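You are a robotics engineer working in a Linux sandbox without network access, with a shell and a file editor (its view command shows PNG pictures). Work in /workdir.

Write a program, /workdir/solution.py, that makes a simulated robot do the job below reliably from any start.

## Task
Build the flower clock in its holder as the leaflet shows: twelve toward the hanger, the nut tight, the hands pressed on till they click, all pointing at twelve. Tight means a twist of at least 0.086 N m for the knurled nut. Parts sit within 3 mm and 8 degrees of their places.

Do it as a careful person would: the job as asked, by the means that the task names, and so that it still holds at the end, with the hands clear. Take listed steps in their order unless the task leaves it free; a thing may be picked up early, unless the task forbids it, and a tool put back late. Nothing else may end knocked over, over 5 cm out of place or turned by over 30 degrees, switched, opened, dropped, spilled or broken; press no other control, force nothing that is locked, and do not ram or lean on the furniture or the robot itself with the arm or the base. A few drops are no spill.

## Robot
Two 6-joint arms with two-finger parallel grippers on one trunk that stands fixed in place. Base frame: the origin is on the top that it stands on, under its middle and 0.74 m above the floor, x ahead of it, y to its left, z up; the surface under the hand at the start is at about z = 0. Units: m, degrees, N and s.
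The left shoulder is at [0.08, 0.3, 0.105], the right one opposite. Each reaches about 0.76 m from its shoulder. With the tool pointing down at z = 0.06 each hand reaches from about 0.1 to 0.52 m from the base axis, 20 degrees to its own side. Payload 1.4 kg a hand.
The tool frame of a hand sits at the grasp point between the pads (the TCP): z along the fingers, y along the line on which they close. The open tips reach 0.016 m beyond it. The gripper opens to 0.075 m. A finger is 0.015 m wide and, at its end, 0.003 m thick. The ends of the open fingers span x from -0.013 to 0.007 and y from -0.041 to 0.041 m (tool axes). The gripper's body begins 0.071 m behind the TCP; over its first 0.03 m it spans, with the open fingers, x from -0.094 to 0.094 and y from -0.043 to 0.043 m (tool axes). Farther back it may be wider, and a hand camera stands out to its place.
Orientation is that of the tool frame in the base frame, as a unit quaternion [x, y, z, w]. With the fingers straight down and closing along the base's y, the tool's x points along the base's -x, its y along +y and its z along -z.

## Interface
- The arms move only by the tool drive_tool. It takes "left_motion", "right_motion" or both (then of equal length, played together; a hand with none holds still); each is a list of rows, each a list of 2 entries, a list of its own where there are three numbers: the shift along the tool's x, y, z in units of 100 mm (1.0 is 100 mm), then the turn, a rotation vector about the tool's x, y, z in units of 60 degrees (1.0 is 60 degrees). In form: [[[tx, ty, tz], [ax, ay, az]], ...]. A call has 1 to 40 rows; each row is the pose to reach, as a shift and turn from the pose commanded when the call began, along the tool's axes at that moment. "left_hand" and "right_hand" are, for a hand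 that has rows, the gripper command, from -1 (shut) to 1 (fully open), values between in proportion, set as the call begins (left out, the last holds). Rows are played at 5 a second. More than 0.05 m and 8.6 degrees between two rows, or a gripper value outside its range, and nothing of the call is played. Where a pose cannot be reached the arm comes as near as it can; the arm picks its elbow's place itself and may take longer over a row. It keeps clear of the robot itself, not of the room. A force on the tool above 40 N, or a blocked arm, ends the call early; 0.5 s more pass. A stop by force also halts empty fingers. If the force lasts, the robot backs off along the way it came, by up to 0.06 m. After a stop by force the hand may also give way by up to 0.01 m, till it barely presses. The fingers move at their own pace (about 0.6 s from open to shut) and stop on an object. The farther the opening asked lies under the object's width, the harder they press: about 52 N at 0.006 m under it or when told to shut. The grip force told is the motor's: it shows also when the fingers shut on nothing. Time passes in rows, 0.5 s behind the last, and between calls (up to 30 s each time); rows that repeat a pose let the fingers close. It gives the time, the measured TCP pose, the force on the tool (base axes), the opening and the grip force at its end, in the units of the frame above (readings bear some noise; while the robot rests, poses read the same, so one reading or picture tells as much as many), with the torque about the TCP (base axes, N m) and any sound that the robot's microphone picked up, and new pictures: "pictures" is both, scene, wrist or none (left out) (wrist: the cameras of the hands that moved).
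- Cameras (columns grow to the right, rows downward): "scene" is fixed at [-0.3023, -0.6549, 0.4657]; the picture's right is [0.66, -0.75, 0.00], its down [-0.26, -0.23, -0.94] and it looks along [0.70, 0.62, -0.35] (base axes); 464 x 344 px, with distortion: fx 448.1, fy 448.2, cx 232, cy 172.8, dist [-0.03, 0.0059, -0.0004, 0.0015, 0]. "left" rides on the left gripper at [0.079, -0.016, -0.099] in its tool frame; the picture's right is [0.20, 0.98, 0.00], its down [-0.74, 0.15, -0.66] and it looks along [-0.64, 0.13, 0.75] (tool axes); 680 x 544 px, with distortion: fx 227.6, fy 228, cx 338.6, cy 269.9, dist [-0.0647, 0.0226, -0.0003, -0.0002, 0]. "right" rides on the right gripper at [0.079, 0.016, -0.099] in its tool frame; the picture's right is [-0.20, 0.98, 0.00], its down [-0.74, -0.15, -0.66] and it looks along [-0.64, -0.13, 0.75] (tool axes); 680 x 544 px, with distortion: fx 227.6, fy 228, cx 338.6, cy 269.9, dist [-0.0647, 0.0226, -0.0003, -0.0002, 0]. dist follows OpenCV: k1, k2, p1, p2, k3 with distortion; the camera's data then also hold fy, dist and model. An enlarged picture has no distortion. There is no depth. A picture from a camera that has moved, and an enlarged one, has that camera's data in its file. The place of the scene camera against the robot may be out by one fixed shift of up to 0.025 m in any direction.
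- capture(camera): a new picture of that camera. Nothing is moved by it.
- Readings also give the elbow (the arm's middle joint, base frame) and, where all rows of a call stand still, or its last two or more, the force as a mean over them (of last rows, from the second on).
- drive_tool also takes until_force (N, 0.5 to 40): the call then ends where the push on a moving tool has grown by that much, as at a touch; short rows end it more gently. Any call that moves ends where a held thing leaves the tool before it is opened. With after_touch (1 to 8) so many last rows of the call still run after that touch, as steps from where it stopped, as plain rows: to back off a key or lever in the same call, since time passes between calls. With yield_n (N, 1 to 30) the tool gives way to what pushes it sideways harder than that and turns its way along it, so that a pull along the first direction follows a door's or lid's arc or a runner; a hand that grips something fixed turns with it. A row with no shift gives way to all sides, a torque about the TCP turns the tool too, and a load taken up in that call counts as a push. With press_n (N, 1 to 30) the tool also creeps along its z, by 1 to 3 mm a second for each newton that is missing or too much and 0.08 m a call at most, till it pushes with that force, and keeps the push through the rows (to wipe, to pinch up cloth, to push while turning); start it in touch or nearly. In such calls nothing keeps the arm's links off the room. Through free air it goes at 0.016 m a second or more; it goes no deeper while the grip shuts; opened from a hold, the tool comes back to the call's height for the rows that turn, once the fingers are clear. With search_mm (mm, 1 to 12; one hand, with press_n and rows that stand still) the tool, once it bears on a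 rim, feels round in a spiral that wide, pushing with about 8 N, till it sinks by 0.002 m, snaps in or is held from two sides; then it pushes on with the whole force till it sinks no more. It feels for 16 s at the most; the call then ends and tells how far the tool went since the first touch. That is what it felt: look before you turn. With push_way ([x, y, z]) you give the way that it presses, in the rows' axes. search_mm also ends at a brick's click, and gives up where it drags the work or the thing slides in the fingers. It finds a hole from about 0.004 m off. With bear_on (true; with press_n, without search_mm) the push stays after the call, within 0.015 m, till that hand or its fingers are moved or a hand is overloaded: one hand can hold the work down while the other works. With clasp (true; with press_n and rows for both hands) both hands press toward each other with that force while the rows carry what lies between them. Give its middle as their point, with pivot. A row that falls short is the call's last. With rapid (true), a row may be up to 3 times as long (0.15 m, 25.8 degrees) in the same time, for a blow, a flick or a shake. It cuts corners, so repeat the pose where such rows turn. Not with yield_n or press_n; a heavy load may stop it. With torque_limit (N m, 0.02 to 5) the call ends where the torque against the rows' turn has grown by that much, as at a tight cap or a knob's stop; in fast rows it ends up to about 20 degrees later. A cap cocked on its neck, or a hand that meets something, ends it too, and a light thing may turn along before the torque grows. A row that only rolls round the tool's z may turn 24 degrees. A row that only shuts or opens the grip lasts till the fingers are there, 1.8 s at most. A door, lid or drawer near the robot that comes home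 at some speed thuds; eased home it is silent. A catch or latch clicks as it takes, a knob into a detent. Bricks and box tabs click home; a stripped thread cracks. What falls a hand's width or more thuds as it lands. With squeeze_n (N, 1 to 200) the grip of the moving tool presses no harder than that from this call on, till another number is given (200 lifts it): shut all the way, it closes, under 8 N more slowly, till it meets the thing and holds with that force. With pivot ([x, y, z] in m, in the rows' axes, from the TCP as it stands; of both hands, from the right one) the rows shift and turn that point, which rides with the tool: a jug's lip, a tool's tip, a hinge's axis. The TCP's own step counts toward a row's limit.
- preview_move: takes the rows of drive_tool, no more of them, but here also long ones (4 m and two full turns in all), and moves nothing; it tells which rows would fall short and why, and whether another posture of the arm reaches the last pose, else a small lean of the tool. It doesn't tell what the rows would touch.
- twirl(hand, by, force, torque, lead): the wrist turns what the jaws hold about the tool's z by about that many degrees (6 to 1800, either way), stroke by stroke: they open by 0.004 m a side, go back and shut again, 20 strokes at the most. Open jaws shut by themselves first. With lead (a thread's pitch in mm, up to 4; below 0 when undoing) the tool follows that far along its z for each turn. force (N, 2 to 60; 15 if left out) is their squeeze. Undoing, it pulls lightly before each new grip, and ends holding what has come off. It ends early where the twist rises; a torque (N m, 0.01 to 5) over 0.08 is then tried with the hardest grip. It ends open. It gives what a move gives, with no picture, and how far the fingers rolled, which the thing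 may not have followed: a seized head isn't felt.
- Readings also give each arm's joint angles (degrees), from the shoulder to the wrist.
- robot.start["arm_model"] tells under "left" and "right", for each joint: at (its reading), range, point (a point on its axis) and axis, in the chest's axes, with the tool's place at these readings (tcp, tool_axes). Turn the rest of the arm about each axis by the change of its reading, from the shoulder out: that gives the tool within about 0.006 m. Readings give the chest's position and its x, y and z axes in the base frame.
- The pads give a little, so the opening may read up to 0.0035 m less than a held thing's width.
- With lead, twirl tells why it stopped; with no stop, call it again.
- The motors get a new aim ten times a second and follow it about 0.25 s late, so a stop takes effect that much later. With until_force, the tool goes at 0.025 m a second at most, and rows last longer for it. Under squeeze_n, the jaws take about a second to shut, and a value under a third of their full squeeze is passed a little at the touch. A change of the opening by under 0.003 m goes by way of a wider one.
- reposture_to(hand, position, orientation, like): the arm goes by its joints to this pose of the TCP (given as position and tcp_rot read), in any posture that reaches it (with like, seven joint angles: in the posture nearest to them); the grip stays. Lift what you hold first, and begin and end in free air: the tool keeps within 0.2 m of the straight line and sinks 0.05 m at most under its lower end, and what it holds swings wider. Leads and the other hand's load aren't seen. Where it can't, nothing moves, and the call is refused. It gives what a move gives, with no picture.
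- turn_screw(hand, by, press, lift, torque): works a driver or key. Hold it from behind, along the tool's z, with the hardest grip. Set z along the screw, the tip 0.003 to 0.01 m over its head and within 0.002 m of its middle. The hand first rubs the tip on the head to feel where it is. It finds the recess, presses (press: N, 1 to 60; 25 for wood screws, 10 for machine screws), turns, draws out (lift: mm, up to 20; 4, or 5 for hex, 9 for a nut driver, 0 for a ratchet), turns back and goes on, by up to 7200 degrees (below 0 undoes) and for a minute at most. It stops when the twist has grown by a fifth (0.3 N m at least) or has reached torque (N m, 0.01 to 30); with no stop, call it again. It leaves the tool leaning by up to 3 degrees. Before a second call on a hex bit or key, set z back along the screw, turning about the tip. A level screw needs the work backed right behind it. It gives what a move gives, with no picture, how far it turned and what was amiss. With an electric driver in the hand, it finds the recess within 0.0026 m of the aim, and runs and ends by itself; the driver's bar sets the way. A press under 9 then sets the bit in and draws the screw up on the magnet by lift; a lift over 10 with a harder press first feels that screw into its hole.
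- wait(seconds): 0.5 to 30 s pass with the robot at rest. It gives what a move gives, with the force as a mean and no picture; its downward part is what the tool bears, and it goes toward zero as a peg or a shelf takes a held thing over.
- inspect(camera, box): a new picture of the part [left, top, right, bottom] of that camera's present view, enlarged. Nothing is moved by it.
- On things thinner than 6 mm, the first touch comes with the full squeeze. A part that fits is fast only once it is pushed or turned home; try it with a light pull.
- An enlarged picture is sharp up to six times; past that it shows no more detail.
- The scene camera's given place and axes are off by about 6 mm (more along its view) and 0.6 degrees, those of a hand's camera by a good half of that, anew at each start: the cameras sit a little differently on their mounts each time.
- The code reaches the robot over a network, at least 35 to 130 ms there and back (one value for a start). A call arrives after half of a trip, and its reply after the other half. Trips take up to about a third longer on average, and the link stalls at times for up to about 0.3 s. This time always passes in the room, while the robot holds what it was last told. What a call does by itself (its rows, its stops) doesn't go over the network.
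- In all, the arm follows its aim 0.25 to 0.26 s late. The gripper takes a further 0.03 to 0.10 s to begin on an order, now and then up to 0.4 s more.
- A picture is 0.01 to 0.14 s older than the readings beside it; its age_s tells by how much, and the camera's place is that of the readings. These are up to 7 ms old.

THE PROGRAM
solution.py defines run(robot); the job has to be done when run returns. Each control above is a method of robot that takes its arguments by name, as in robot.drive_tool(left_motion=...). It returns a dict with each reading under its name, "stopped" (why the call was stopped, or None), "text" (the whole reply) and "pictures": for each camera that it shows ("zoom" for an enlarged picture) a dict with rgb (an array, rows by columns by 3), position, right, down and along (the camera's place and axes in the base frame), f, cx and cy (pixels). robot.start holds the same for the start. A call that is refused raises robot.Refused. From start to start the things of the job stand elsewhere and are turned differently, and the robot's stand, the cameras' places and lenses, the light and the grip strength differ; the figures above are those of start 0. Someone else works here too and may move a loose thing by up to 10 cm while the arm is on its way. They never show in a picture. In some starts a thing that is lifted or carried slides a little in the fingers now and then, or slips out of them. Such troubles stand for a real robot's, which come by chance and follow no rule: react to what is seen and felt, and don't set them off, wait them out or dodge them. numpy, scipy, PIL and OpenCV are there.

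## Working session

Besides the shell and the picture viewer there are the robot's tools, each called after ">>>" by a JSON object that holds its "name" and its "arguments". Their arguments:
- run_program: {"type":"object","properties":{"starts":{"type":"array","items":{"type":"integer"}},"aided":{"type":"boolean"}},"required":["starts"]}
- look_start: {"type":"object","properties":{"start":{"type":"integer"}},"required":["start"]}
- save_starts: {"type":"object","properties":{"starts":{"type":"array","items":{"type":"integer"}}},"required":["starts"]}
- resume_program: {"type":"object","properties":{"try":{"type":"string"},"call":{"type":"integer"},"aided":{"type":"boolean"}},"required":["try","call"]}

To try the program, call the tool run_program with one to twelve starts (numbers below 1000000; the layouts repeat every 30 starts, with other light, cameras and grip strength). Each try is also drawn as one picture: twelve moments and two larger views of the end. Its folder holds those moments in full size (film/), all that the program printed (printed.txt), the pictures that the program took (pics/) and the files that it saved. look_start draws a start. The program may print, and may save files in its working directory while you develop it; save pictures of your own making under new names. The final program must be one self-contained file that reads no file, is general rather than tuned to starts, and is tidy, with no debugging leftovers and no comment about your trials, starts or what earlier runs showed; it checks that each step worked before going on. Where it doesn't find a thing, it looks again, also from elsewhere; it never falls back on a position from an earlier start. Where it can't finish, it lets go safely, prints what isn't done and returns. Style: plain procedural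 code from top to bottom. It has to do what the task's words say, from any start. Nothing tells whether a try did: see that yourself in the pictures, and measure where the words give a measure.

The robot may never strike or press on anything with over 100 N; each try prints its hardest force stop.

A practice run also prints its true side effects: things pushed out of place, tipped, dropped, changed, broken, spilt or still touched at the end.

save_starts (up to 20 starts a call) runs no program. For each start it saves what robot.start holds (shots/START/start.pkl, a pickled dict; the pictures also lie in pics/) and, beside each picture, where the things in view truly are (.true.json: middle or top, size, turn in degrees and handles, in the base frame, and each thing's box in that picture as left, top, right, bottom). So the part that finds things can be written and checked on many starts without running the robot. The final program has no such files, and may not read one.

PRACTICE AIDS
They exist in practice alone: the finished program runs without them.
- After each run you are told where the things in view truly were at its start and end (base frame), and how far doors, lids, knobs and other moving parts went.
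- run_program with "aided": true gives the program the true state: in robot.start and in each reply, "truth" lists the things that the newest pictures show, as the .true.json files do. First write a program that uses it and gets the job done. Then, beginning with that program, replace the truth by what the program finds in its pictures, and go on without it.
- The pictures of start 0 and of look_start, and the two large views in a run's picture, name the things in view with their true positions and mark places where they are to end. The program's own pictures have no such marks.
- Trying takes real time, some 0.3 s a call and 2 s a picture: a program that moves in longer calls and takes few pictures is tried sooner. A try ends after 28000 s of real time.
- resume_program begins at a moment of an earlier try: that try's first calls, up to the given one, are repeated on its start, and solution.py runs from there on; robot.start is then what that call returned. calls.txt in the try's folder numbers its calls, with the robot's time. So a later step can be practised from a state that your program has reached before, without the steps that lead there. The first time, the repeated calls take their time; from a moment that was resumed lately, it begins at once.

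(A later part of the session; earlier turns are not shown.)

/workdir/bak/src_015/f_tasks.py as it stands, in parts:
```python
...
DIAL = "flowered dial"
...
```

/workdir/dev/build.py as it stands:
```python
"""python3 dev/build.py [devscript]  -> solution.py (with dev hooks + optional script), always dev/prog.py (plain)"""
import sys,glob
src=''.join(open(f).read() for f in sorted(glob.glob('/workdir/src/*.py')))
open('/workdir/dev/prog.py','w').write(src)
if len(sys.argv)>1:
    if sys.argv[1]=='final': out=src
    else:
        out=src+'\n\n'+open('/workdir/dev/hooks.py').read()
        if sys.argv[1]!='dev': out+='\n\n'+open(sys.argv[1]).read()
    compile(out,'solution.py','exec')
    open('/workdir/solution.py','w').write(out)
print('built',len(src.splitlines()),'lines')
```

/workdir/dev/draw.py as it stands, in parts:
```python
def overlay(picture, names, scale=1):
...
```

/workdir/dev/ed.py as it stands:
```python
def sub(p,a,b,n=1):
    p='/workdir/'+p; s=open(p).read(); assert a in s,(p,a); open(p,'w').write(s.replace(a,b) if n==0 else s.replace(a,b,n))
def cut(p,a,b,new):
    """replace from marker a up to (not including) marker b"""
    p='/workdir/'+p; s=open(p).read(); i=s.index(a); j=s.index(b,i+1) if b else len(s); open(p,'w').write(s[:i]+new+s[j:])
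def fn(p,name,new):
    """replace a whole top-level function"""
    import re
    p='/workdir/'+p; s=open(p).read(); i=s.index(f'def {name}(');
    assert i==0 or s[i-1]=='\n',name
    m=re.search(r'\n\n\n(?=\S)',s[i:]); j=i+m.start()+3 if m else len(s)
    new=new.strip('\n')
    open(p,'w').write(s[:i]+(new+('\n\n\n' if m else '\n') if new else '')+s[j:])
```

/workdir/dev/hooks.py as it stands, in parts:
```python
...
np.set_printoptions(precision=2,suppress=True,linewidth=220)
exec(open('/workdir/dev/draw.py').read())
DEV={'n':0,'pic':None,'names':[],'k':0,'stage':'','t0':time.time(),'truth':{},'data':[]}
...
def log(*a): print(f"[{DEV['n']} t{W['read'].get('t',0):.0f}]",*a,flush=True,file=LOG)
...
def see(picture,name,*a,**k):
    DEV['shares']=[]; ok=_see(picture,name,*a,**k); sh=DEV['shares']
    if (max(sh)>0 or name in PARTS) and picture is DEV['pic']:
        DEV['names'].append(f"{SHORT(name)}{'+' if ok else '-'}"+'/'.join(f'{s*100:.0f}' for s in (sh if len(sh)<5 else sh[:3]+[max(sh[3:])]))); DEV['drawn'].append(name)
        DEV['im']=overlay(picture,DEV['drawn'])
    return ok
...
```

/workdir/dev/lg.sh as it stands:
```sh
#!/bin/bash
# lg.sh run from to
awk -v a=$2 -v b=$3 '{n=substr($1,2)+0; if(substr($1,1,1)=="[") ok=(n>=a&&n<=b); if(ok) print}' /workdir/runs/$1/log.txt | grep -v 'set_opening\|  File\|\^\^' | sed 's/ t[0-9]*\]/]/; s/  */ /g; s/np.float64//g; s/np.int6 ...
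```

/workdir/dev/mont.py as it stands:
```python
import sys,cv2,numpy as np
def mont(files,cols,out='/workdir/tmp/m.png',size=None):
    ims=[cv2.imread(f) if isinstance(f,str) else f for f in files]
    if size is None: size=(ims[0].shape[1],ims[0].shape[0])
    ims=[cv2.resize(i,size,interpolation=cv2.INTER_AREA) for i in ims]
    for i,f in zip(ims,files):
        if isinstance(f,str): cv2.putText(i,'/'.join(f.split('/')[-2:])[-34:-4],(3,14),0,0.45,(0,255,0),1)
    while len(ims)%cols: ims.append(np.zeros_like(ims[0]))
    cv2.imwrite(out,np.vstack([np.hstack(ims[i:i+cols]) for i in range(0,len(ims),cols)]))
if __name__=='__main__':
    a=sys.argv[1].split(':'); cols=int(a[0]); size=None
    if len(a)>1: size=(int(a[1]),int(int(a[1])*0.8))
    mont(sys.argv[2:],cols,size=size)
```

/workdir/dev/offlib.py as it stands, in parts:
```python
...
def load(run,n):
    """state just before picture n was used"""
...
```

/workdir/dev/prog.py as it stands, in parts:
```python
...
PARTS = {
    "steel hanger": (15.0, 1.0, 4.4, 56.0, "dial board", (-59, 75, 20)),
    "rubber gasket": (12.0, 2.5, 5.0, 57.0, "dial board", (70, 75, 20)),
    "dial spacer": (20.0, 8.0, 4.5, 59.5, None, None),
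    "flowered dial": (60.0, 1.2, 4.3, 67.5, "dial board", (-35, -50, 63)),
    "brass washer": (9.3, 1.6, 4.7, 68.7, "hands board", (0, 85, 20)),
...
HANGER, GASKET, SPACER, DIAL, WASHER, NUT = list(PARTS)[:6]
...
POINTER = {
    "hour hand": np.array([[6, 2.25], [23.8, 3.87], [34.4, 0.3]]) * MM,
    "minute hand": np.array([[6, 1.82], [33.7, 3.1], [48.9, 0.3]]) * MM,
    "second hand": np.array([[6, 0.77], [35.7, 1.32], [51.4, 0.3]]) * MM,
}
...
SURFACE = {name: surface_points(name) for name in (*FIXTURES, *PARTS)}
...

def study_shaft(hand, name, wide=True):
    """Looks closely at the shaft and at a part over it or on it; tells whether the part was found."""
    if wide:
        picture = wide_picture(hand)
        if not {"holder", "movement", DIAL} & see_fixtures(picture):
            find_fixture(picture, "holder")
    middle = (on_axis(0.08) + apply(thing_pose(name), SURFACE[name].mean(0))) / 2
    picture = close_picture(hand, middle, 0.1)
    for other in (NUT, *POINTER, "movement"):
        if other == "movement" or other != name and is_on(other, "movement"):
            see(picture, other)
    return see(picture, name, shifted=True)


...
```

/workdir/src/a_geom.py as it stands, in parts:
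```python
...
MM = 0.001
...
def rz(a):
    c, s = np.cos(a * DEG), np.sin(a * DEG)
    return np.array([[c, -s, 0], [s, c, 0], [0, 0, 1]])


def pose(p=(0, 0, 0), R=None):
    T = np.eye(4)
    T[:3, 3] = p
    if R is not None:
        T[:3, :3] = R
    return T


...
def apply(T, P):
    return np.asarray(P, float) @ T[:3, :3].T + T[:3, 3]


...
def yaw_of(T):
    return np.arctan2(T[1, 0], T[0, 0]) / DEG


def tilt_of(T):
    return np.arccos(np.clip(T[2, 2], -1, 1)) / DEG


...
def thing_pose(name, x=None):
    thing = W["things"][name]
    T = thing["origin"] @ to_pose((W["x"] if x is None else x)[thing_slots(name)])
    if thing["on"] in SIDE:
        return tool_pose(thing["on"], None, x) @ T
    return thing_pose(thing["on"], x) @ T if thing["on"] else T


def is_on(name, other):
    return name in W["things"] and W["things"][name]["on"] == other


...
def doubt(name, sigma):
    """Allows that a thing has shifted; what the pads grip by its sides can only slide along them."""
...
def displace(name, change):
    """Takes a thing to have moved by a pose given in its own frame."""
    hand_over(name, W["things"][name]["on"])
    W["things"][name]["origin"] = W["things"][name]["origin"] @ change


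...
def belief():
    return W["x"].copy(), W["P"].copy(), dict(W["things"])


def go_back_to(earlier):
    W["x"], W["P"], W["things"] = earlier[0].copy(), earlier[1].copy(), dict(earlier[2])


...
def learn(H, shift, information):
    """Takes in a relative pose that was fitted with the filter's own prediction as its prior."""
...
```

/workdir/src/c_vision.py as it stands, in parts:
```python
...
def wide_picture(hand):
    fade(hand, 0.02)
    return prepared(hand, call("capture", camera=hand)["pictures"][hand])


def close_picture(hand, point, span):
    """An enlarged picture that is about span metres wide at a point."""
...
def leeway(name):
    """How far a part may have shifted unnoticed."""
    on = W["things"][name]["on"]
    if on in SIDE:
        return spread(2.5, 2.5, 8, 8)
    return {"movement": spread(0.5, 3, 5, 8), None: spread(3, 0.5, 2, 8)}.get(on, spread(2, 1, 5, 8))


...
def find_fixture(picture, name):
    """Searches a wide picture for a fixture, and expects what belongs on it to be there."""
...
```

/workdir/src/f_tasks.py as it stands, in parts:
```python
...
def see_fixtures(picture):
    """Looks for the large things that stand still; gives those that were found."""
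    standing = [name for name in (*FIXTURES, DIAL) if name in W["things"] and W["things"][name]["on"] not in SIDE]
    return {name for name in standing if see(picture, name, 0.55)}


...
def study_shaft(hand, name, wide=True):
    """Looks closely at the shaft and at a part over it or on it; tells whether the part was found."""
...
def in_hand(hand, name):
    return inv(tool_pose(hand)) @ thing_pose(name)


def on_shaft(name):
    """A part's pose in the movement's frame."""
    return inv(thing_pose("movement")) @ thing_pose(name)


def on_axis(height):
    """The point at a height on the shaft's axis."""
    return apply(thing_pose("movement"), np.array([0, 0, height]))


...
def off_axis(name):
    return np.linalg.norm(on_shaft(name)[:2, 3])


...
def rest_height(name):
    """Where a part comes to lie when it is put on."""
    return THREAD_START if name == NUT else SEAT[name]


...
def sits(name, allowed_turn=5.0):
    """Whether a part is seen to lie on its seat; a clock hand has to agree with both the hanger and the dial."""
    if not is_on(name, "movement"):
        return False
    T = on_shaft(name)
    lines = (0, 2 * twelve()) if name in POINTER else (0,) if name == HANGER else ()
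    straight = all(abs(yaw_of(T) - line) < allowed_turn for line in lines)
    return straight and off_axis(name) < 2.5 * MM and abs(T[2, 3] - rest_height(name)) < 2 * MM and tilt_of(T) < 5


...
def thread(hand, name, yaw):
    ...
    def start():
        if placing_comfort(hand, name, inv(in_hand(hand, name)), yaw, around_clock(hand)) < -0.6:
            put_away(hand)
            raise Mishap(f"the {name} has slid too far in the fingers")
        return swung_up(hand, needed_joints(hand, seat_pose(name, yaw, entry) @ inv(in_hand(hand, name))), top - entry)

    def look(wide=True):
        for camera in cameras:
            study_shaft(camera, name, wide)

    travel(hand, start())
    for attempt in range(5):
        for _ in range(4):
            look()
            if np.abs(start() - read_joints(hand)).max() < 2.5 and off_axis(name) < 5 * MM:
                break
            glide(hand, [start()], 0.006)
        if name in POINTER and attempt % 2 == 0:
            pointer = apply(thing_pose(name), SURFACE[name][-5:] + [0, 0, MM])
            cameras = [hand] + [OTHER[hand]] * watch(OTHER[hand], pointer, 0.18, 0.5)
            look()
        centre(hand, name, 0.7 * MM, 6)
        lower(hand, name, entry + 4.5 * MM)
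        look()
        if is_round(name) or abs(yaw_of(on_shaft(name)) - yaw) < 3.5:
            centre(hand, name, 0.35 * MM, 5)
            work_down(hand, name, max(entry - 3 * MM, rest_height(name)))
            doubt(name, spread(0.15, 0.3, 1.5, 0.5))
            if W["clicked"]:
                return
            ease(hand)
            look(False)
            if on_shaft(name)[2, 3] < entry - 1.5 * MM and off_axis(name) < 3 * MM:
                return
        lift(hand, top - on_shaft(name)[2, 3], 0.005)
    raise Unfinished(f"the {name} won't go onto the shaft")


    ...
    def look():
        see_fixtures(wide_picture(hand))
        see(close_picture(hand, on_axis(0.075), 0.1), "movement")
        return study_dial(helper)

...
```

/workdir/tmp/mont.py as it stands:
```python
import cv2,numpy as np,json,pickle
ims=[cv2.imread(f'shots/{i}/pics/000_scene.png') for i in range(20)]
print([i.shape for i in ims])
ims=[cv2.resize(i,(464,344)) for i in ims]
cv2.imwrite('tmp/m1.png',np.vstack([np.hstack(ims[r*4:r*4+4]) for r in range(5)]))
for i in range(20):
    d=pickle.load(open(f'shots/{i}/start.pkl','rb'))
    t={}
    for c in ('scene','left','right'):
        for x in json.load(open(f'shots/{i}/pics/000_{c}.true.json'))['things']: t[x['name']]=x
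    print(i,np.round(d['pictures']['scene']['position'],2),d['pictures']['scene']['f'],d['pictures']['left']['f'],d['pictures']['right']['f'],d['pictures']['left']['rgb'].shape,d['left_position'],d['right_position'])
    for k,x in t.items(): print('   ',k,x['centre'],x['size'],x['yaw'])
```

```bash
cd /workdir; dev/lg.sh 020_start72 703 731 150 | grep ' pic \|study_shaft' | sed 's/study_shaft//; s/minute hand -> //' | cut -c1-130; rm -f tmp/m.png; python3 dev/mont.py 3:520 runs/020_start72/v07{07,13,15,18,23,25}.jpg
```

```text
[705] pic 704 r x1.0 H+73 M-36 dB+88 hB+76 dial+71
[705] pic 705 r x4.2 nut+64 hour+100 M+71 minu+92
[705]  R True minu xyz[ 0.33 -2.66 102.13] yaw1.5 tilt2.0 inhand[ 0.81 0.13 18.4 ] spin0 w10.8
[707] pic 706 l x1.0 H+80 M-50 dB+99 hB-55 dial-50
[707] pic 707 l x5.6 nut+76 hour+93 M+64 minu+84/89/86/94
[707]  L True minu xyz[ 0.53 -2.65 101.95] yaw1.5 tilt2.3 inhand[ 0.66 0.13 18.6 ] spin0 w10.8
[713] pic 712 r x1.0 H-55 dB+98 hB+69 dial+64
[713] pic 713 r x4.1 nut+57 hour+100 minu+82/82/82/90
[713]  R True minu xyz[-0.17 0.84 92.37] yaw1.6 tilt1.6 inhand[ 0.58 0.12 18.73] spin0 w10.8
[715] pic 714 l x1.0 H+88 dB+99 hB+71 dial-54
[715] pic 715 l x5.6 nut+76 hour+90 minu+69/58/78/69
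[715]  L True minu xyz[ 2.19 0.91 91.12] yaw-2.3 tilt2.1 inhand[-1.52 0.11 20.36] spin-4 w10.8
[718] pic 717 r x1.0 H+70 M-29 dB+98 hB+77 dial+71
[718] pic 718 r x4.4 nut+64 hour+98 M+79 minu-4/43/35/84
[718]  R False minu xyz[ 1.21 -0.34 104.03] yaw-2.3 tilt2.1 inhand[-1.56 0.11 20.44] spin-4 w10.8
[720] pic 719 l x1.0 H+89 M-43 dB+95 hB+59 dial-54
[720] pic 720 l x5.6 nut+71 hour+96 M+64 minu+73/85/85/84
[720]  L True minu xyz[ 1.05 -0.36 104.6 ] yaw-2.6 tilt2.2 inhand[-1.51 0.11 19.86] spin-4 w10.8
[723] pic 722 r x1.0 H+72 M-43 dB+88 hB+76 dial+69
[723] pic 723 r x4.3 nut+61 hour+94 M+79 minu+70/34/32/83
[723]  R True minu xyz[ -1.92 -2.39 103.21] yaw5.2 tilt4.7 inhand[ 0.59 0.15 19.44] spin0 w10.8
[725] pic 724 l x1.0 H+86 dB+100 hB-45 dial+57
[725] pic 725 l x5.6 nut+71 hour+96 M+64 minu+91
[725]  L True minu xyz[ -1.92 -2.39 103.2 ] yaw5.2 tilt4.5 inhand[ 0.61 0.14 19.42] spin0 w10.8
[728] pic 727 r x1.0 H+69 dB+91 hB+73 dial+68
[728] pic 728 r x4.3 nut+55 hour+98 M+79 minu+90
[728]  R True minu xyz[ -1.86 1.08 105.65] yaw1.6 tilt2.2 inhand[ 0.36 0.13 19.18] spin0 w10.8
[730] pic 729 l x1.0 H+69 M-14 dB+100 hB-25 dial+59
[730] pic 730 l x5.6 nut+82 hour+91 M+71 minu+97
[730]  L True minu xyz[ -1.94 1.07 105.79] yaw1.6 tilt2.3 inhand[ 0.38 0.14 19.13] spin0 w10.8
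```

View /workdir/tmp/m.png

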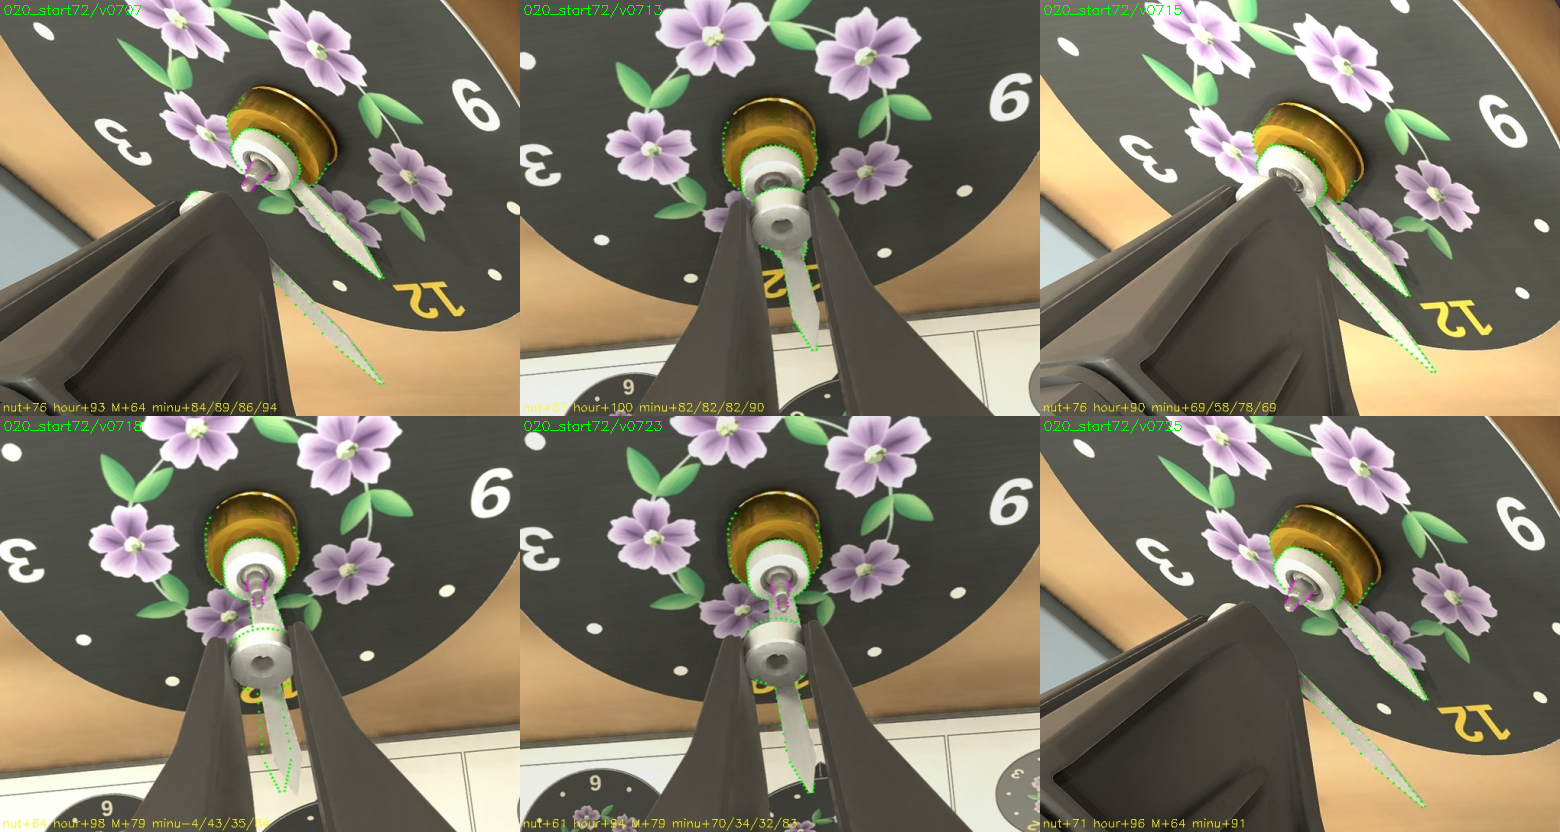

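```bash
cd /workdir; sed -n '/^def sighting/,/^def see(/p' src/c_vision.py; grep -n 'study_shaft' src/*.py
```

```text
def sighting(picture, name):
    """Which points of a thing's outline are found near where it is expected, and what the filter can learn from them."""
    hand = picture["hand"]
    T, H = relative(hand, name)
    C = H @ W["P"] @ H.T
    change, information, found = match(picture, inv(W["mount"][hand]) @ T, C,
                                       lambda at: visible_outline(picture, name, at), 0.8)
    surprise = change @ np.linalg.solve(C + 1e-14 * np.eye(6), change)
    return found & (surprise < 50), (H, change, information)


def leeway(name):
    """How far a part may have shifted unnoticed."""
    on = W["things"][name]["on"]
    if on in SIDE:
        return spread(2.5, 2.5, 8, 8)
    return {"movement": spread(0.5, 3, 5, 8), None: spread(3, 0.5, 2, 8)}.get(on, spread(2, 1, 5, 8))


def see(picture, name, least=0.5, shifted=False):
src/f_tasks.py:85:def study_shaft(hand, name, wide=True):
src/f_tasks.py:258:            study_shaft(camera, name, wide)
src/f_tasks.py:312:        study_shaft(hand, name, False)
```

```bash
cd /workdir; cat > tmp/e.py <<'E'
import sys,re; sys.path.insert(0,'/workdir/dev')
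from ed import *
C='src/c_vision.py'; F='src/f_tasks.py'
fn(C,'see','''def see(picture, name, least=0.5, shifted=False, also=()):
    """Looks for a thing where it is expected or, if it may have shifted, around there; tells whether it was found.

    Further pictures have to agree on the same pose.  A pointer is taken to have turned only where more of it shows that way.
    """
    guesses = [(0, 0)] + [(0.35, 0), (1, 0)] * shifted
    guesses += [(0.35, s * turn) for turn in range(7, 50, 7) for s in (1, -1)] * (shifted and name in POINTER)
    before, best, most = belief(), (-np.inf, 0, None), 0
    for looseness, turn in guesses:
        go_back_to(before)
        if turn:
            displace(name, pose(R=rz(turn)))
        if looseness:
            doubt(name, looseness * leeway(name))
        found = np.zeros(0, bool)
        for view in (picture, *also):
            hits, lesson = sighting(view, name)
            found = np.r_[found, hits]
            if hits.mean() >= least:
                learn(*lesson)
        most = most if turn else max(most, found.sum())
        evidence = found.sum() - 0.7 * (~found).sum() - 4 * (turn != 0)
        if evidence > best[0] + 0.13 * len(found) and (not turn or found.sum() > most + 5):
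            best = evidence, found.mean(), belief()
        if best[1] > 0.85:
            break
    _, share, after = best
    go_back_to(after if share >= least else before)
    return share >= least
''')
fn(F,'study_shaft','''def study_shaft(hands, name, wide=True):
    """Looks closely, with one hand's camera or both, at the shaft and at a part over it or on it."""
    pictures = []
    for hand in hands:
        if wide:
            picture = wide_picture(hand)
            if not {"holder", "movement", DIAL} & see_fixtures(picture):
                find_fixture(picture, "holder")
        pictures.append(close_picture(hand, (on_axis(0.08) + apply(thing_pose(name), SURFACE[name].mean(0))) / 2, 0.1))
        for other in (NUT, *POINTER, "movement"):
            if other == "movement" or other != name and is_on(other, "movement"):
                see(pictures[-1], other)
    return see(pictures[0], name, shifted=True, also=pictures[1:])
''')
sub(F,'''    def look(wide=True):
        for camera in cameras:
            study_shaft(camera, name, wide)

''','')
sub(F,'''            look()
            if np.abs(start()''','''            study_shaft(cameras, name)
            if np.abs(start()''')
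sub(F,'''0.18, 0.5)
            look()
''','''0.18, 0.5)
            study_shaft(cameras, name)
''')
sub(F,'''entry + 4.5 * MM)
        look()
''','''entry + 4.5 * MM)
        study_shaft(cameras, name)
''')
sub(F,'            look(False)\n','            study_shaft(cameras, name, False)\n')
sub(F,'study_shaft(hand, name, False)','study_shaft([hand], name, False)')
sub(F,'''    return straight and off_axis(name) < 2.5 * MM and abs(T[2, 3] - rest_height(name)) < 2 * MM and tilt_of(T) < 5
''','''    slack, droop = (2.5 * MM, 9) if name in POINTER else (2 * MM, 5)
    return straight and off_axis(name) < 2.5 * MM and abs(T[2, 3] - rest_height(name)) < slack and tilt_of(T) < droop
''')
H='dev/hooks.py'
sub(H,"    if (max(sh)>0 or name in PARTS) and picture is DEV['pic']:\n","""    if k.get('also'):
        log('  joint',name,ok,' '.join(f'{a*100:.0f}/{b*100:.0f}' for a,b in list(zip(sh[::2],sh[1::2]))[:3]),len(sh)//2)
        cv2.imwrite(f"j{DEV['n']:04d}.jpg",np.hstack([overlay(p,[name]) for p in (picture,*k['also'])]),[1,85])
    elif (max(sh)>0 or name in PARTS) and picture is DEV['pic']:
""")
E
python3 tmp/e.py; python3 dev/build.py final; sed -n '/^def match/,/^def [a-z]/p' src/c_vision.py | grep -n 'return'; cat > dev/t_joint.py <<'E'
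from offlib import *
run=sys.argv[1]; name=sys.argv[2]
_s=sighting; SH=[]
def sighting(p,n):
    r=_s(p,n); SH.append(f'{r[0].mean()*100:.0f}'); return r
for n in map(int,sys.argv[3:]):
    b=load(run,n+2); a=load(run,n); t0=time.time()
    for p in (a,b):
        for o in (NUT,*POINTER,'movement'):
            if o=='movement' or o!=name and is_on(o,'movement'): see(p,o)
    SH.clear(); ok=see(a,name,shifted=True,also=[b]); T=on_shaft(name)
    print(n,ok,SH[:6],len(SH),T[:3,3]*1000,f'yaw{yaw_of(T):.1f} tilt{tilt_of(T):.1f}',in_hand(a['hand'],name)[:3,3]*1000,f'{time.time()-t0:.1f}s')
E
cd dev; python3 t_joint.py 020_start72 'minute hand' 705 713 718 723 728; python3 t_joint.py 019_start63 'second hand' 663; python3 t_joint.py 019_start74 'second hand' 633 638 643 651 668 673
```

```text
built 2277 lines
9:        return np.zeros(6), np.zeros((6, 6)), np.zeros(1, bool)
18:                return np.zeros(6), np.zeros((6, 6)), np.zeros(1, bool)
32:    return change, information, (np.abs(offset - J @ step) < 0.7 * scale) & (strength > np.maximum(5, 1.1 * lengthwise))
705 True [] 0 [  0.02  -2.62 102.39] yaw1.4 tilt2.3 [ 1.05  0.18 18.08] 1.0s
713 True [] 0 [ 0.49  0.85 91.64] yaw1.5 tilt1.5 [ 0.07  0.09 19.51] 6.3s
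718 True [] 0 [ -0.58  -0.44 104.86] yaw1.6 tilt1.1 [ 0.04  0.07 19.35] 2.3s
723 True [] 0 [ -1.33  -2.35 103.31] yaw5.0 tilt4.5 [-0.    0.13 19.46] 6.9s
728 True [] 0 [ -2.78   1.04 106.68] yaw1.7 tilt1.8 [ 1.06  0.15 18.07] 6.4s
663 True [] 0 [ -2.97   4.27 109.01] yaw29.2 tilt3.5 [ 3.18 -0.13 18.1 ] 7.3s
633 True [] 0 [ -2.4    4.34 109.56] yaw1.1 tilt1.1 [ 2.57 -0.26 18.62] 7.4s
638 True [] 0 [ -2.75   1.25 111.5 ] yaw-1.8 tilt1.5 [ 1.86 -0.34 19.71] 7.8s
643 True [] 0 [-1.62  0.59 97.53] yaw0.4 tilt0.4 [ 2.   -0.38 19.35] 7.2s
651 True [] 0 [-0.58 -0.22 96.71] yaw0.1 tilt0.4 [ 1.95 -0.4  19.48] 7.0s
668 True [] 0 [  0.5   -0.59 104.75] yaw1.1 tilt1.8 [ 2.61 -0.5  18.45] 6.6s
673 True [] 0 [-2.58  2.88 98.16] yaw-2.5 tilt1.9 [ 1.95 -0.54 19.42] 7.5s
```

```bash
cd /workdir; python3 dev/build.py dev/s2.py; mkdir -p bak/021; cp src/*.py bak/021/
```

```text
built 2277 lines
```

>>> {"name": "run_program", "arguments": {"starts": [90,92,93,95,96,98,99,102,103,105,106,107], "aided": true}}

```text
start 90: the program ran to its end; ended at 1005 s after 701 calls; force stops 0; side effects: none; picture: runs/021_start90/film.png
truly, at the start (base frame, m): steel hanger middle [0.291, 0.374, 0.021], turned -76.0 degrees; rubber gasket middle [0.399, 0.4, 0.021], turned -76.0 degrees; dial spacer middle [0.381, -0.286, 0.012], turned -74.0 degrees; flowered dial middle [0.326, 0.254, 0.064], turned -76.0 degrees; brass washer middle [0.304, -0.25, 0.021], turned -82.0 degrees; knurled nut middle [0.244, -0.258, 0.024], turned -82.0 degrees; hour hand middle [0.28, -0.309, 0.023], turned -82.0 degrees; minute hand middle [0.295, -0.368, 0.023], turned -82.0 degrees; second hand middle [0.305, -0.427, 0.023], turned -82.0 degrees; dial board middle [0.348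, 0.311, 0.034], turned -76.0 degrees; hands board middle [0.315, -0.335, 0.012], turned -82.0 degrees; clock movement middle [0.355, -0.01, 0.067], turned -90.0 degrees; clock leaflet middle [0.604, -0.068, 0.133], turned -87.0 degrees; clock holder middle [0.355, -0.01, 0.024], turned -90.0 degrees; cork block middle [0.615, 0.61, 0.018], turned -102.0 degrees; cd spindle middle [0.625, -0.63, 0.043], turned 90.0 degrees
truly, at the end (base frame, m): flowered dial middle [0.354, -0.01, 0.068], turned -92.0 degrees; brass washer middle [0.354, -0.01, 0.07], turned -49.0 degrees; knurled nut middle [0.354, -0.01, 0.074], turned -51.0 degrees; hour hand middle [0.368, -0.01, 0.082], turned -90.0 degrees; minute hand middle [0.375, -0.011, 0.088], turned -90.0 degrees; second hand middle [0.376, -0.01, 0.093], turned -90.0 degrees; hands board middle [0.315, -0.334, 0.012], turned -82.0 degrees; dial board middle [0.348, 0.311, 0.034], turned -76.0 degrees
Trying again: the steel hanger slipped out of the fingers.
spac@204 Trying again: the knurled nut slipped out of the fingers.
nut@358 tight@493 ALL SIT [-2.0, 0.0, 0.0, 0.0]

start 92: the program ran to its end; ended at 1045 s after 731 calls; force stops 0; side effects: none; picture: runs/021_start92/film.png
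truly, at the start (base frame, m): steel hanger middle [0.329, 0.452, 0.021], turned -120.0 degrees; rubber gasket middle [0.425, 0.396, 0.021], turned -120.0 degrees; dial spacer middle [0.228, 0.003, 0.004], turned -65.0 degrees; flowered dial middle [0.271, 0.341, 0.064], turned -120.0 degrees; brass washer middle [0.368, -0.203, 0.021], turned -111.0 degrees; knurled nut middle [0.312, -0.182, 0.024], turned -111.0 degrees; hour hand middle [0.32, -0.243, 0.023], turned -111.0 degrees; minute hand middle [0.305, -0.302, 0.023], turned -111.0 degrees; second hand middle [0.285, -0.359, 0.023], turned -111.0 degrees; hands board middle [0.338, -0.283, 0.012], turned -111.0 degrees; dial board middle [0.327, 0.366, 0.034], turned -120.0 degrees; clock movement middle [0.355, 0.04, 0.067], turned -90.0 degrees; clock holder middle [0.355, 0.04, 0.024], turned -90.0 degrees; clock leaflet middle [0.608, 0.001, 0.133], turned -93.0 degrees; cd spindle middle [0.625, -0.58, 0.043], turned 90.0 degrees; cork block middle [0.615, 0.66, 0.018], turned -102.0 degrees
truly, at the end (base frame, m): flowered dial middle [0.355, 0.041, 0.068], turned -89.0 degrees; brass washer middle [0.355, 0.041, 0.07], turned -74.0 degrees; knurled nut middle [0.355, 0.041, 0.074], turned -109.0 degrees; hour hand middle [0.368, 0.041, 0.082], turned -90.0 degrees; minute hand middle [0.375, 0.041, 0.088], turned -90.0 degrees; second hand middle [0.375, 0.04, 0.092], turned -92.0 degrees; dial board middle [0.327, 0.366, 0.034], turned -120.0 degrees; hands board middle [0.338, -0.283, 0.012], turned -111.0 degrees
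spac@191 nut@364 tight@509 Stopped: the left arm can't reach where it has to go. Not done: second hand.

start 93: the program ran to its end; ended at 986 s after 726 calls; force stops 0; side effects: none; picture: runs/021_start93/film.png
truly, at the start (base frame, m): steel hanger middle [0.364, 0.446, 0.021], turned -127.0 degrees; rubber gasket middle [0.453, 0.379, 0.021], turned -127.0 degrees; dial spacer middle [0.462, -0.002, 0.004], turned 97.0 degrees; flowered dial middle [0.294, 0.343, 0.064], turned -127.0 degrees; brass washer middle [0.332, -0.166, 0.021], turned -67.0 degrees; knurled nut middle [0.276, -0.189, 0.024], turned -67.0 degrees; hour hand middle [0.324, -0.229, 0.023], turned -67.0 degrees; minute hand middle [0.354, -0.281, 0.023], turned -67.0 degrees; second hand middle [0.379, -0.336, 0.023], turned -67.0 degrees; hands board middle [0.365, -0.244, 0.012], turned -67.0 degrees; dial board middle [0.352, 0.362, 0.034], turned -127.0 degrees; clock movement middle [0.355, 0.09, 0.067], turned -90.0 degrees; clock holder middle [0.355, 0.09, 0.024], turned -90.0 degrees; clock leaflet middle [0.632, 0.084, 0.133], turned -91.0 degrees; cd spindle middle [0.625, -0.53, 0.043], turned 90.0 degrees
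truly, at the end (base frame, m): flowered dial middle [0.355, 0.09, 0.068], turned -88.0 degrees; brass washer middle [0.355, 0.09, 0.07], turned -30.0 degrees; knurled nut middle [0.355, 0.09, 0.074], turned -38.0 degrees; hour hand middle [0.368, 0.09, 0.082], turned -88.0 degrees; minute hand middle [0.375, 0.089, 0.088], turned -90.0 degrees; second hand middle [0.377, 0.09, 0.093], turned -90.0 degrees; dial board middle [0.352, 0.362, 0.034], turned -127.0 degrees; hands board middle [0.364, -0.244, 0.012], turned -67.0 degrees; clock movement middle [0.355, 0.09, 0.067], turned -90.0 degrees; clock holder middle [0.355, 0.09, 0.024], turned -90.0 degrees
spac@199 nut@411 tight@532 ALL SIT [2.0, 2.0, 0.0, 0.0]

start 95: the program ran to its end; ended at 973 s after 660 calls; force stops 0; side effects: none; picture: runs/021_start95/film.png
truly, at the start (base frame, m): steel hanger middle [0.351, 0.586, 0.021], turned -120.0 degrees; rubber gasket middle [0.447, 0.531, 0.021], turned -120.0 degrees; dial spacer middle [0.171, -0.044, 0.004], turned -156.0 degrees; flowered dial middle [0.294, 0.474, 0.064], turned -120.0 degrees; brass washer middle [0.376, 0.02, 0.021], turned -85.0 degrees; knurled nut middle [0.317, 0.015, 0.024], turned -85.0 degrees; hour hand middle [0.35, -0.037, 0.023], turned -85.0 degrees; minute hand middle [0.362, -0.096, 0.023], turned -85.0 degrees; second hand middle [0.368, -0.156, 0.023], turned -85.0 degrees; dial board middle [0.35, 0.5, 0.034], turned -120.0 degrees; hands board middle [0.384, -0.064, 0.012], turned -85.0 degrees; cd spindle middle [0.625, -0.43, 0.043], turned 90.0 degrees; clock movement middle [0.355, 0.19, 0.067], turned -90.0 degrees; clock holder middle [0.355, 0.19, 0.024], turned -90.0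 degrees
truly, at the end (base frame, m): flowered dial middle [0.354, 0.191, 0.068], turned -89.0 degrees; brass washer middle [0.354, 0.191, 0.07], turned -55.0 degrees; knurled nut middle [0.355, 0.19, 0.074], turned -66.0 degrees; hour hand middle [0.368, 0.19, 0.082], turned -90.0 degrees; minute hand middle [0.373, 0.199, 0.088], turned -66.0 degrees; second hand middle [0.368, -0.156, 0.023], turned -85.0 degrees; dial board middle [0.349, 0.5, 0.034], turned -120.0 degrees; clock movement middle [0.355, 0.19, 0.067], turned -90.0 degrees; clock holder middle [0.355, 0.19, 0.024], turned -90.0 degrees
spac@184 nut@373 tight@497 Stopped: the minute hand has clicked on askew. Not done: minute hand, second hand.

start 96: the program ran to its end; ended at 983 s after 694 calls; force stops 0; side effects: none; picture: runs/021_start96/film.png
truly, at the start (base frame, m): steel hanger middle [0.303, 0.427, 0.021], turned -102.0 degrees; rubber gasket middle [0.412, 0.405, 0.021], turned -102.0 degrees; dial spacer middle [0.375, -0.145, 0.012], turned 137.0 degrees; flowered dial middle [0.284, 0.303, 0.064], turned -102.0 degrees; brass washer middle [0.279, -0.182, 0.021], turned -79.0 degrees; knurled nut middle [0.22, -0.194, 0.024], turned -79.0 degrees; hour hand middle [0.258, -0.242, 0.023], turned -79.0 degrees; minute hand middle [0.277, -0.3, 0.023], turned -79.0 degrees; second hand middle [0.289, -0.358, 0.023], turned -79.0 degrees; dial board middle [0.328, 0.345, 0.034], turned -102.0 degrees; hands board middle [0.295, -0.266, 0.012], turned -79.0 degrees; clock holder middle [0.305, 0.04, 0.024], turned -90.0 degrees; clock leaflet middle [0.562, -0.046, 0.133], turned -85.0 degrees; cd spindle middle [0.575, -0.58, 0.043], turned 90.0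 degrees; cork block middle [0.565, 0.66, 0.018], turned -102.0 degrees
truly, at the end (base frame, m): flowered dial middle [0.304, 0.04, 0.068], turned -89.0 degrees; brass washer middle [0.304, 0.041, 0.07], turned -60.0 degrees; knurled nut middle [0.305, 0.04, 0.074], turned -33.0 degrees; hour hand middle [0.318, 0.041, 0.082], turned -88.0 degrees; minute hand middle [0.325, 0.04, 0.088], turned -90.0 degrees; second hand middle [0.327, 0.041, 0.093], turned -90.0 degrees; dial board middle [0.328, 0.344, 0.034], turned -101.0 degrees; hands board middle [0.295, -0.266, 0.012], turned -79.0 degrees; cd spindle middle [0.575, -0.58, 0.043], turned 90.0 degrees; cork block middle [0.565, 0.66, 0.018], turned -102.0 degrees
spac@173 nut@369 tight@499 ALL SIT [1.0, 2.0, 0.0, 0.0]

start 98: the program ran to its end; ended at 960 s after 714 calls; force stops 0; side effects: none; picture: runs/021_start98/film.png
truly, at the start (base frame, m): steel hanger middle [0.274, 0.351, 0.021], turned -98.0 degrees; rubber gasket middle [0.384, 0.336, 0.021], turned -98.0 degrees; dial spacer middle [0.304, -0.403, 0.004], turned 166.0 degrees; flowered dial middle [0.262, 0.227, 0.064], turned -98.0 degrees; brass washer middle [0.303, -0.099, 0.021], turned -86.0 degrees; knurled nut middle [0.243, -0.103, 0.024], turned -86.0 degrees; hour hand middle [0.275, -0.156, 0.023], turned -86.0 degrees; minute hand middle [0.286, -0.215, 0.023], turned -86.0 degrees; second hand middle [0.291, -0.275, 0.023], turned -86.0 degrees; dial board middle [0.304, 0.271, 0.034], turned -98.0 degrees; hands board middle [0.308, -0.184, 0.012], turned -86.0 degrees; clock leaflet middle [0.567, 0.094, 0.133], turned -96.0 degrees; clock movement middle [0.305, 0.04, 0.067], turned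 -90.0 degrees; clock holder middle [0.305, 0.04, 0.024], turned -90.0 degrees; cd spindle middle [0.575, -0.58, 0.043], turned 90.0 degrees; cork block middle [0.565, 0.66, 0.018], turned -102.0 degrees
truly, at the end (base frame, m): flowered dial middle [0.305, 0.04, 0.068], turned -92.0 degrees; brass washer middle [0.305, 0.04, 0.07], turned -84.0 degrees; knurled nut middle [0.305, 0.04, 0.074], turned -80.0 degrees; hour hand middle [0.318, 0.04, 0.082], turned -91.0 degrees; minute hand middle [0.325, 0.04, 0.088], turned -91.0 degrees; second hand middle [0.327, 0.04, 0.093], turned -91.0 degrees; dial board middle [0.303, 0.271, 0.034], turned -98.0 degrees; hands board middle [0.31, -0.183, 0.012], turned -87.0 degrees; cd spindle middle [0.575, -0.58, 0.043], turned 90.0 degrees; cork block middle [0.565, 0.66, 0.018], turned -102.0 degrees
spac@213 nut@372 tight@508 ALL SIT [-2.0, -1.0, -1.0, -1.0]

start 99: the program ran to its end; ended at 276 s after 223 calls; force stops 0; side effects: none; picture: runs/021_start99/film.png
truly, at the start (base frame, m): steel hanger middle [0.261, 0.586, 0.021], turned -81.0 degrees; rubber gasket middle [0.37, 0.604, 0.021], turned -81.0 degrees; dial spacer middle [0.124, -0.038, 0.004], turned 149.0 degrees; flowered dial middle [0.287, 0.463, 0.064], turned -81.0 degrees; brass washer middle [0.371, -0.042, 0.021], turned -88.0 degrees; knurled nut middle [0.311, -0.044, 0.024], turned -88.0 degrees; hour hand middle [0.342, -0.098, 0.023], turned -88.0 degrees; minute hand middle [0.351, -0.157, 0.023], turned -88.0 degrees; second hand middle [0.355, -0.217, 0.023], turned -88.0 degrees; clock movement middle [0.355, 0.19, 0.067], turned -90.0 degrees; clock holder middle [0.355, 0.19, 0.024], turned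 -90.0 degrees; clock leaflet middle [0.604, 0.249, 0.133], turned -93.0 degrees; hands board middle [0.375, -0.127, 0.012], turned -88.0 degrees; dial board middle [0.313, 0.518, 0.034], turned -81.0 degrees; cd spindle middle [0.625, -0.43, 0.043], turned 90.0 degrees
truly, at the end (base frame, m): steel hanger middle [0.373, 0.189, 0.057], turned -90.0 degrees; dial spacer middle [0.354, 0.19, 0.064], turned -130.0 degrees; flowered dial middle [0.284, 0.46, 0.067], turned -80.0 degrees; brass washer middle [0.371, -0.042, 0.021], turned -88.0 degrees; knurled nut middle [0.311, -0.044, 0.024], turned -88.0 degrees; hour hand middle [0.342, -0.098, 0.023], turned -88.0 degrees; minute hand middle [0.351, -0.157, 0.023], turned -88.0 degrees; second hand middle [0.355, -0.217, 0.023], turned -88.0 degrees; dial board middle [0.313, 0.518, 0.034], turned -81.0 degrees; clock movement middle [0.354, 0.19, 0.067], turned -90.0 degrees; clock holder middle [0.355, 0.19, 0.024], turned -90.0 degrees; hands board middle [0.375, -0.127, 0.012], turned -88.0 degrees
spac@181 Stopped: the right arm has no clear way. Not done: flowered dial, brass washer, knurled nut, tightening, hour hand, minute hand, second hand.

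start 102: the program ran to its end; ended at 977 s after 697 calls; force stops 0; side effects: none; picture: runs/021_start102/film.png
truly, at the start (base frame, m): steel hanger middle [0.254, 0.373, 0.021], turned -98.0 degrees; rubber gasket middle [0.364, 0.358, 0.021], turned -98.0 degrees; flowered dial middle [0.243, 0.248, 0.064], turned -98.0 degrees; brass washer middle [0.317, -0.233, 0.021], turned -84.0 degrees; knurled nut middle [0.257, -0.239, 0.024], turned -84.0 degrees; hour hand middle [0.291, -0.291, 0.023], turned -84.0 degrees; minute hand middle [0.304, -0.35, 0.023], turned -84.0 degrees; second hand middle [0.312, -0.409, 0.023], turned -84.0 degrees; hands board middle [0.326, -0.317, 0.012], turned -84.0 degrees; dial board middle [0.285, 0.293, 0.034], turned -98.0 degrees; clock leaflet middle [0.569, 0.048, 0.133], turned -96.0 degrees; clock movement middle [0.305, -0.01, 0.067], turned -90.0 degrees; clock holder middle [0.305, -0.01, 0.024], turned -90.0 degrees; cork block middle [0.565, 0.61, 0.018], turned -102.0 degrees; cd spindle middle [0.575, -0.63, 0.043], turned 90.0 degrees
truly, at the end (base frame, m): flowered dial middle [0.305, -0.01, 0.068], turned -88.0 degrees; brass washer middle [0.305, -0.01, 0.07], turned -61.0 degrees; knurled nut middle [0.304, -0.01, 0.074], turned -66.0 degrees; hour hand middle [0.318, -0.009, 0.082], turned -89.0 degrees; minute hand middle [0.325, -0.01, 0.088], turned -90.0 degrees; second hand middle [0.326, -0.01, 0.093], turned -90.0 degrees; hands board middle [0.325, -0.317, 0.012], turned -84.0 degrees; dial board middle [0.285, 0.293, 0.034], turned -98.0 degrees; cork block middle [0.565, 0.61, 0.018], turned -102.0 degrees; cd spindle middle [0.575, -0.63, 0.043],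 turned 90.0 degrees
spac@192 nut@372 tight@516 ALL SIT [2.0, 1.0, 0.0, 0.0]

start 103: the program ran to its end; ended at 992 s after 690 calls; force stops 0; side effects: none; picture: runs/021_start103/film.png
truly, at the start (base frame, m): steel hanger middle [0.27, 0.397, 0.021], turned -111.0 degrees; rubber gasket middle [0.374, 0.358, 0.021], turned -111.0 degrees; dial spacer middle [0.427, 0.112, 0.004], turned 17.0 degrees; flowered dial middle [0.231, 0.278, 0.064], turned -111.0 degrees; brass washer middle [0.332, -0.134, 0.021], turned -102.0 degrees; knurled nut middle [0.273, -0.121, 0.024], turned -102.0 degrees; hour hand middle [0.289, -0.181, 0.023], turned -102.0 degrees; minute hand middle [0.284, -0.241, 0.023], turned -102.0 degrees; second hand middle [0.272, -0.3, 0.023], turned -102.0 degrees; dial board middle [0.282, 0.313, 0.034], turned -111.0 degrees; hands board middle [0.314, -0.217, 0.012], turned -102.0 degrees; clock holder middle [0.305, 0.04, 0.024], turned -90.0 degrees; clock leaflet middle [0.583, 0.032, 0.133], turned -89.0 degrees; cd spindle middle [0.575, -0.58, 0.043], turned 90.0 degrees; cork block middle [0.565, 0.66, 0.018], turned -102.0 degrees
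truly, at the end (base frame, m): flowered dial middle [0.305, 0.04, 0.068], turned -89.0 degrees; brass washer middle [0.305, 0.04, 0.07], turned -77.0 degrees; knurled nut middle [0.305, 0.04, 0.074], turned -92.0 degrees; hour hand middle [0.318, 0.04, 0.082], turned -89.0 degrees; minute hand middle [0.325, 0.04, 0.088], turned -89.0 degrees; second hand middle [0.327, 0.04, 0.093], turned -90.0 degrees; dial board middle [0.282, 0.313, 0.034], turned -111.0 degrees; hands board middle [0.314, -0.216, 0.012], turned -102.0 degrees; cd spindle middle [0.575, -0.58, 0.043], turned 90.0 degrees; cork block middle [0.565, 0.66, 0.018], turned -102.0 degrees
spac@184 nut@354 tight@489 ALL SIT [1.0, 1.0, 1.0, 0.0]

start 105: the program ran to its end; ended at 983 s after 737 calls; force stops 0; side effects: none; picture: runs/021_start105/film.png
truly, at the start (base frame, m): steel hanger middle [0.267, 0.329, 0.021], turned -113.0 degrees; rubber gasket middle [0.369, 0.285, 0.021], turned -113.0 degrees; dial spacer middle [0.237, -0.308, 0.012], turned -106.0 degrees; flowered dial middle [0.223, 0.212, 0.064], turned -113.0 degrees; brass washer middle [0.326, -0.306, 0.021], turned -93.0 degrees; knurled nut middle [0.266, -0.303, 0.024], turned -93.0 degrees; hour hand middle [0.292, -0.359, 0.023], turned -93.0 degrees; minute hand middle [0.296, -0.419, 0.023], turned -93.0 degrees; second hand middle [0.294, -0.479, 0.023], turned -93.0 degrees; hands board middle [0.322, -0.391, 0.012], turned -93.0 degrees; dial board middle [0.275, 0.244, 0.034], turned -113.0 degrees; clock movement middle [0.305, -0.06, 0.067], turned -90.0 degrees; clock holder middle [0.305, -0.06, 0.024], turned -90.0 degrees; clock leaflet middle [0.581, -0.04, 0.133], turned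 -90.0 degrees; cork block middle [0.565, 0.56, 0.018], turned -102.0 degrees; cd spindle middle [0.575, -0.68, 0.043], turned 90.0 degrees
truly, at the end (base frame, m): flowered dial middle [0.305, -0.06, 0.068], turned -88.0 degrees; brass washer middle [0.305, -0.06, 0.07], turned -42.0 degrees; knurled nut middle [0.304, -0.059, 0.074], turned -51.0 degrees; hour hand middle [0.318, -0.059, 0.082], turned -89.0 degrees; minute hand middle [0.325, -0.059, 0.088], turned -90.0 degrees; second hand middle [0.326, -0.059, 0.093], turned -89.0 degrees; hands board middle [0.322, -0.391, 0.012], turned -93.0 degrees; dial board middle [0.275, 0.244, 0.034], turned -113.0 degrees; cork block middle [0.565, 0.56, 0.018], turned -102.0 degrees
spac@182 nut@412 tight@540 ALL SIT [2.0, 1.0, 0.0, 1.0]

start 106: the program ran to its end; ended at 957 s after 704 calls; force stops 0; side effects: none; picture: runs/021_start106/film.png
truly, at the start (base frame, m): steel hanger middle [0.226, 0.46, 0.021], turned -55.0 degrees; rubber gasket middle [0.317, 0.523, 0.021], turned -55.0 degrees; dial spacer middle [0.274, -0.211, 0.012], turned 148.0 degrees; flowered dial middle [0.303, 0.361, 0.064], turned -55.0 degrees; brass washer middle [0.305, -0.066, 0.021], turned -90.0 degrees; knurled nut middle [0.245, -0.067, 0.024], turned -90.0 degrees; hour hand middle [0.274, -0.122, 0.023], turned -90.0 degrees; minute hand middle [0.282, -0.182, 0.023], turned -90.0 degrees; second hand middle [0.284, -0.242, 0.023], turned -90.0 degrees; dial board middle [0.303, 0.422, 0.034], turned -55.0 degrees; hands board middle [0.306, -0.151, 0.012], turned -90.0 degrees; clock movement middle [0.305, 0.09, 0.067], turned -90.0 degrees; clock holder middle [0.305, 0.09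, 0.024], turned -90.0 degrees; cd spindle middle [0.575, -0.53, 0.043], turned 90.0 degrees; clock leaflet middle [0.565, 0.0, 0.133], turned -88.0 degrees
truly, at the end (base frame, m): flowered dial middle [0.305, 0.089, 0.068], turned -89.0 degrees; brass washer middle [0.305, 0.089, 0.07], turned -80.0 degrees; knurled nut middle [0.305, 0.09, 0.074], turned -82.0 degrees; hour hand middle [0.318, 0.09, 0.082], turned -89.0 degrees; minute hand middle [0.325, 0.089, 0.088], turned -90.0 degrees; second hand middle [0.327, 0.09, 0.093], turned -90.0 degrees; dial board middle [0.303, 0.421, 0.034], turned -55.0 degrees; hands board middle [0.306, -0.151, 0.012], turned -90.0 degrees; clock movement middle [0.305, 0.09, 0.067], turned -90.0 degrees; cd spindle middle [0.575, -0.53, 0.043], turned 90.0 degrees; clock holder middle [0.305, 0.09, 0.024], turned -90.0 degrees
spac@186 nut@380 tight@504 ALL SIT [1.0, 1.0, 0.0, 0.0]

start 107: the program ran to its end; ended at 1047 s after 734 calls; force stops 0; side effects: none; picture: runs/021_start107/film.png
truly, at the start (base frame, m): steel hanger middle [0.327, 0.473, 0.021], turned -82.0 degrees; rubber gasket middle [0.437, 0.488, 0.021], turned -82.0 degrees; dial spacer middle [0.343, -0.183, 0.012], turned -26.0 degrees; flowered dial middle [0.349, 0.35, 0.064], turned -82.0 degrees; brass washer middle [0.326, -0.141, 0.021], turned -82.0 degrees; knurled nut middle [0.266, -0.15, 0.024], turned -82.0 degrees; hour hand middle [0.303, -0.2, 0.023], turned -82.0 degrees; minute hand middle [0.318, -0.259, 0.023], turned -82.0 degrees; second hand middle [0.328, -0.318, 0.023], turned -82.0 degrees; hands board middle [0.338, -0.225, 0.012], turned -82.0 degrees; dial board middle [0.377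, 0.404, 0.034], turned -82.0 degrees; clock movement middle [0.355, 0.09, 0.067], turned -90.0 degrees; clock holder middle [0.355, 0.09, 0.024], turned -90.0 degrees; cd spindle middle [0.625, -0.53, 0.043], turned 90.0 degrees; clock leaflet middle [0.636, -0.024, 0.133], turned -91.0 degrees
truly, at the end (base frame, m): flowered dial middle [0.356, 0.09, 0.068], turned -88.0 degrees; brass washer middle [0.356, 0.09, 0.07], turned -61.0 degrees; knurled nut middle [0.356, 0.09, 0.074], turned -49.0 degrees; hour hand middle [0.369, 0.09, 0.082], turned -89.0 degrees; minute hand middle [0.376, 0.09, 0.088], turned -90.0 degrees; second hand middle [0.378, 0.09, 0.093], turned -89.0 degrees; dial board middle [0.377, 0.404, 0.034], turned -82.0 degrees; hands board middle [0.339, -0.225, 0.012], turned -82.0 degrees; clock movement middle [0.356, 0.09, 0.067], turned -90.0 degrees
spac@236 nut@399 tight@537 ALL SIT [2.0, 1.0, 0.0, 1.0]
```

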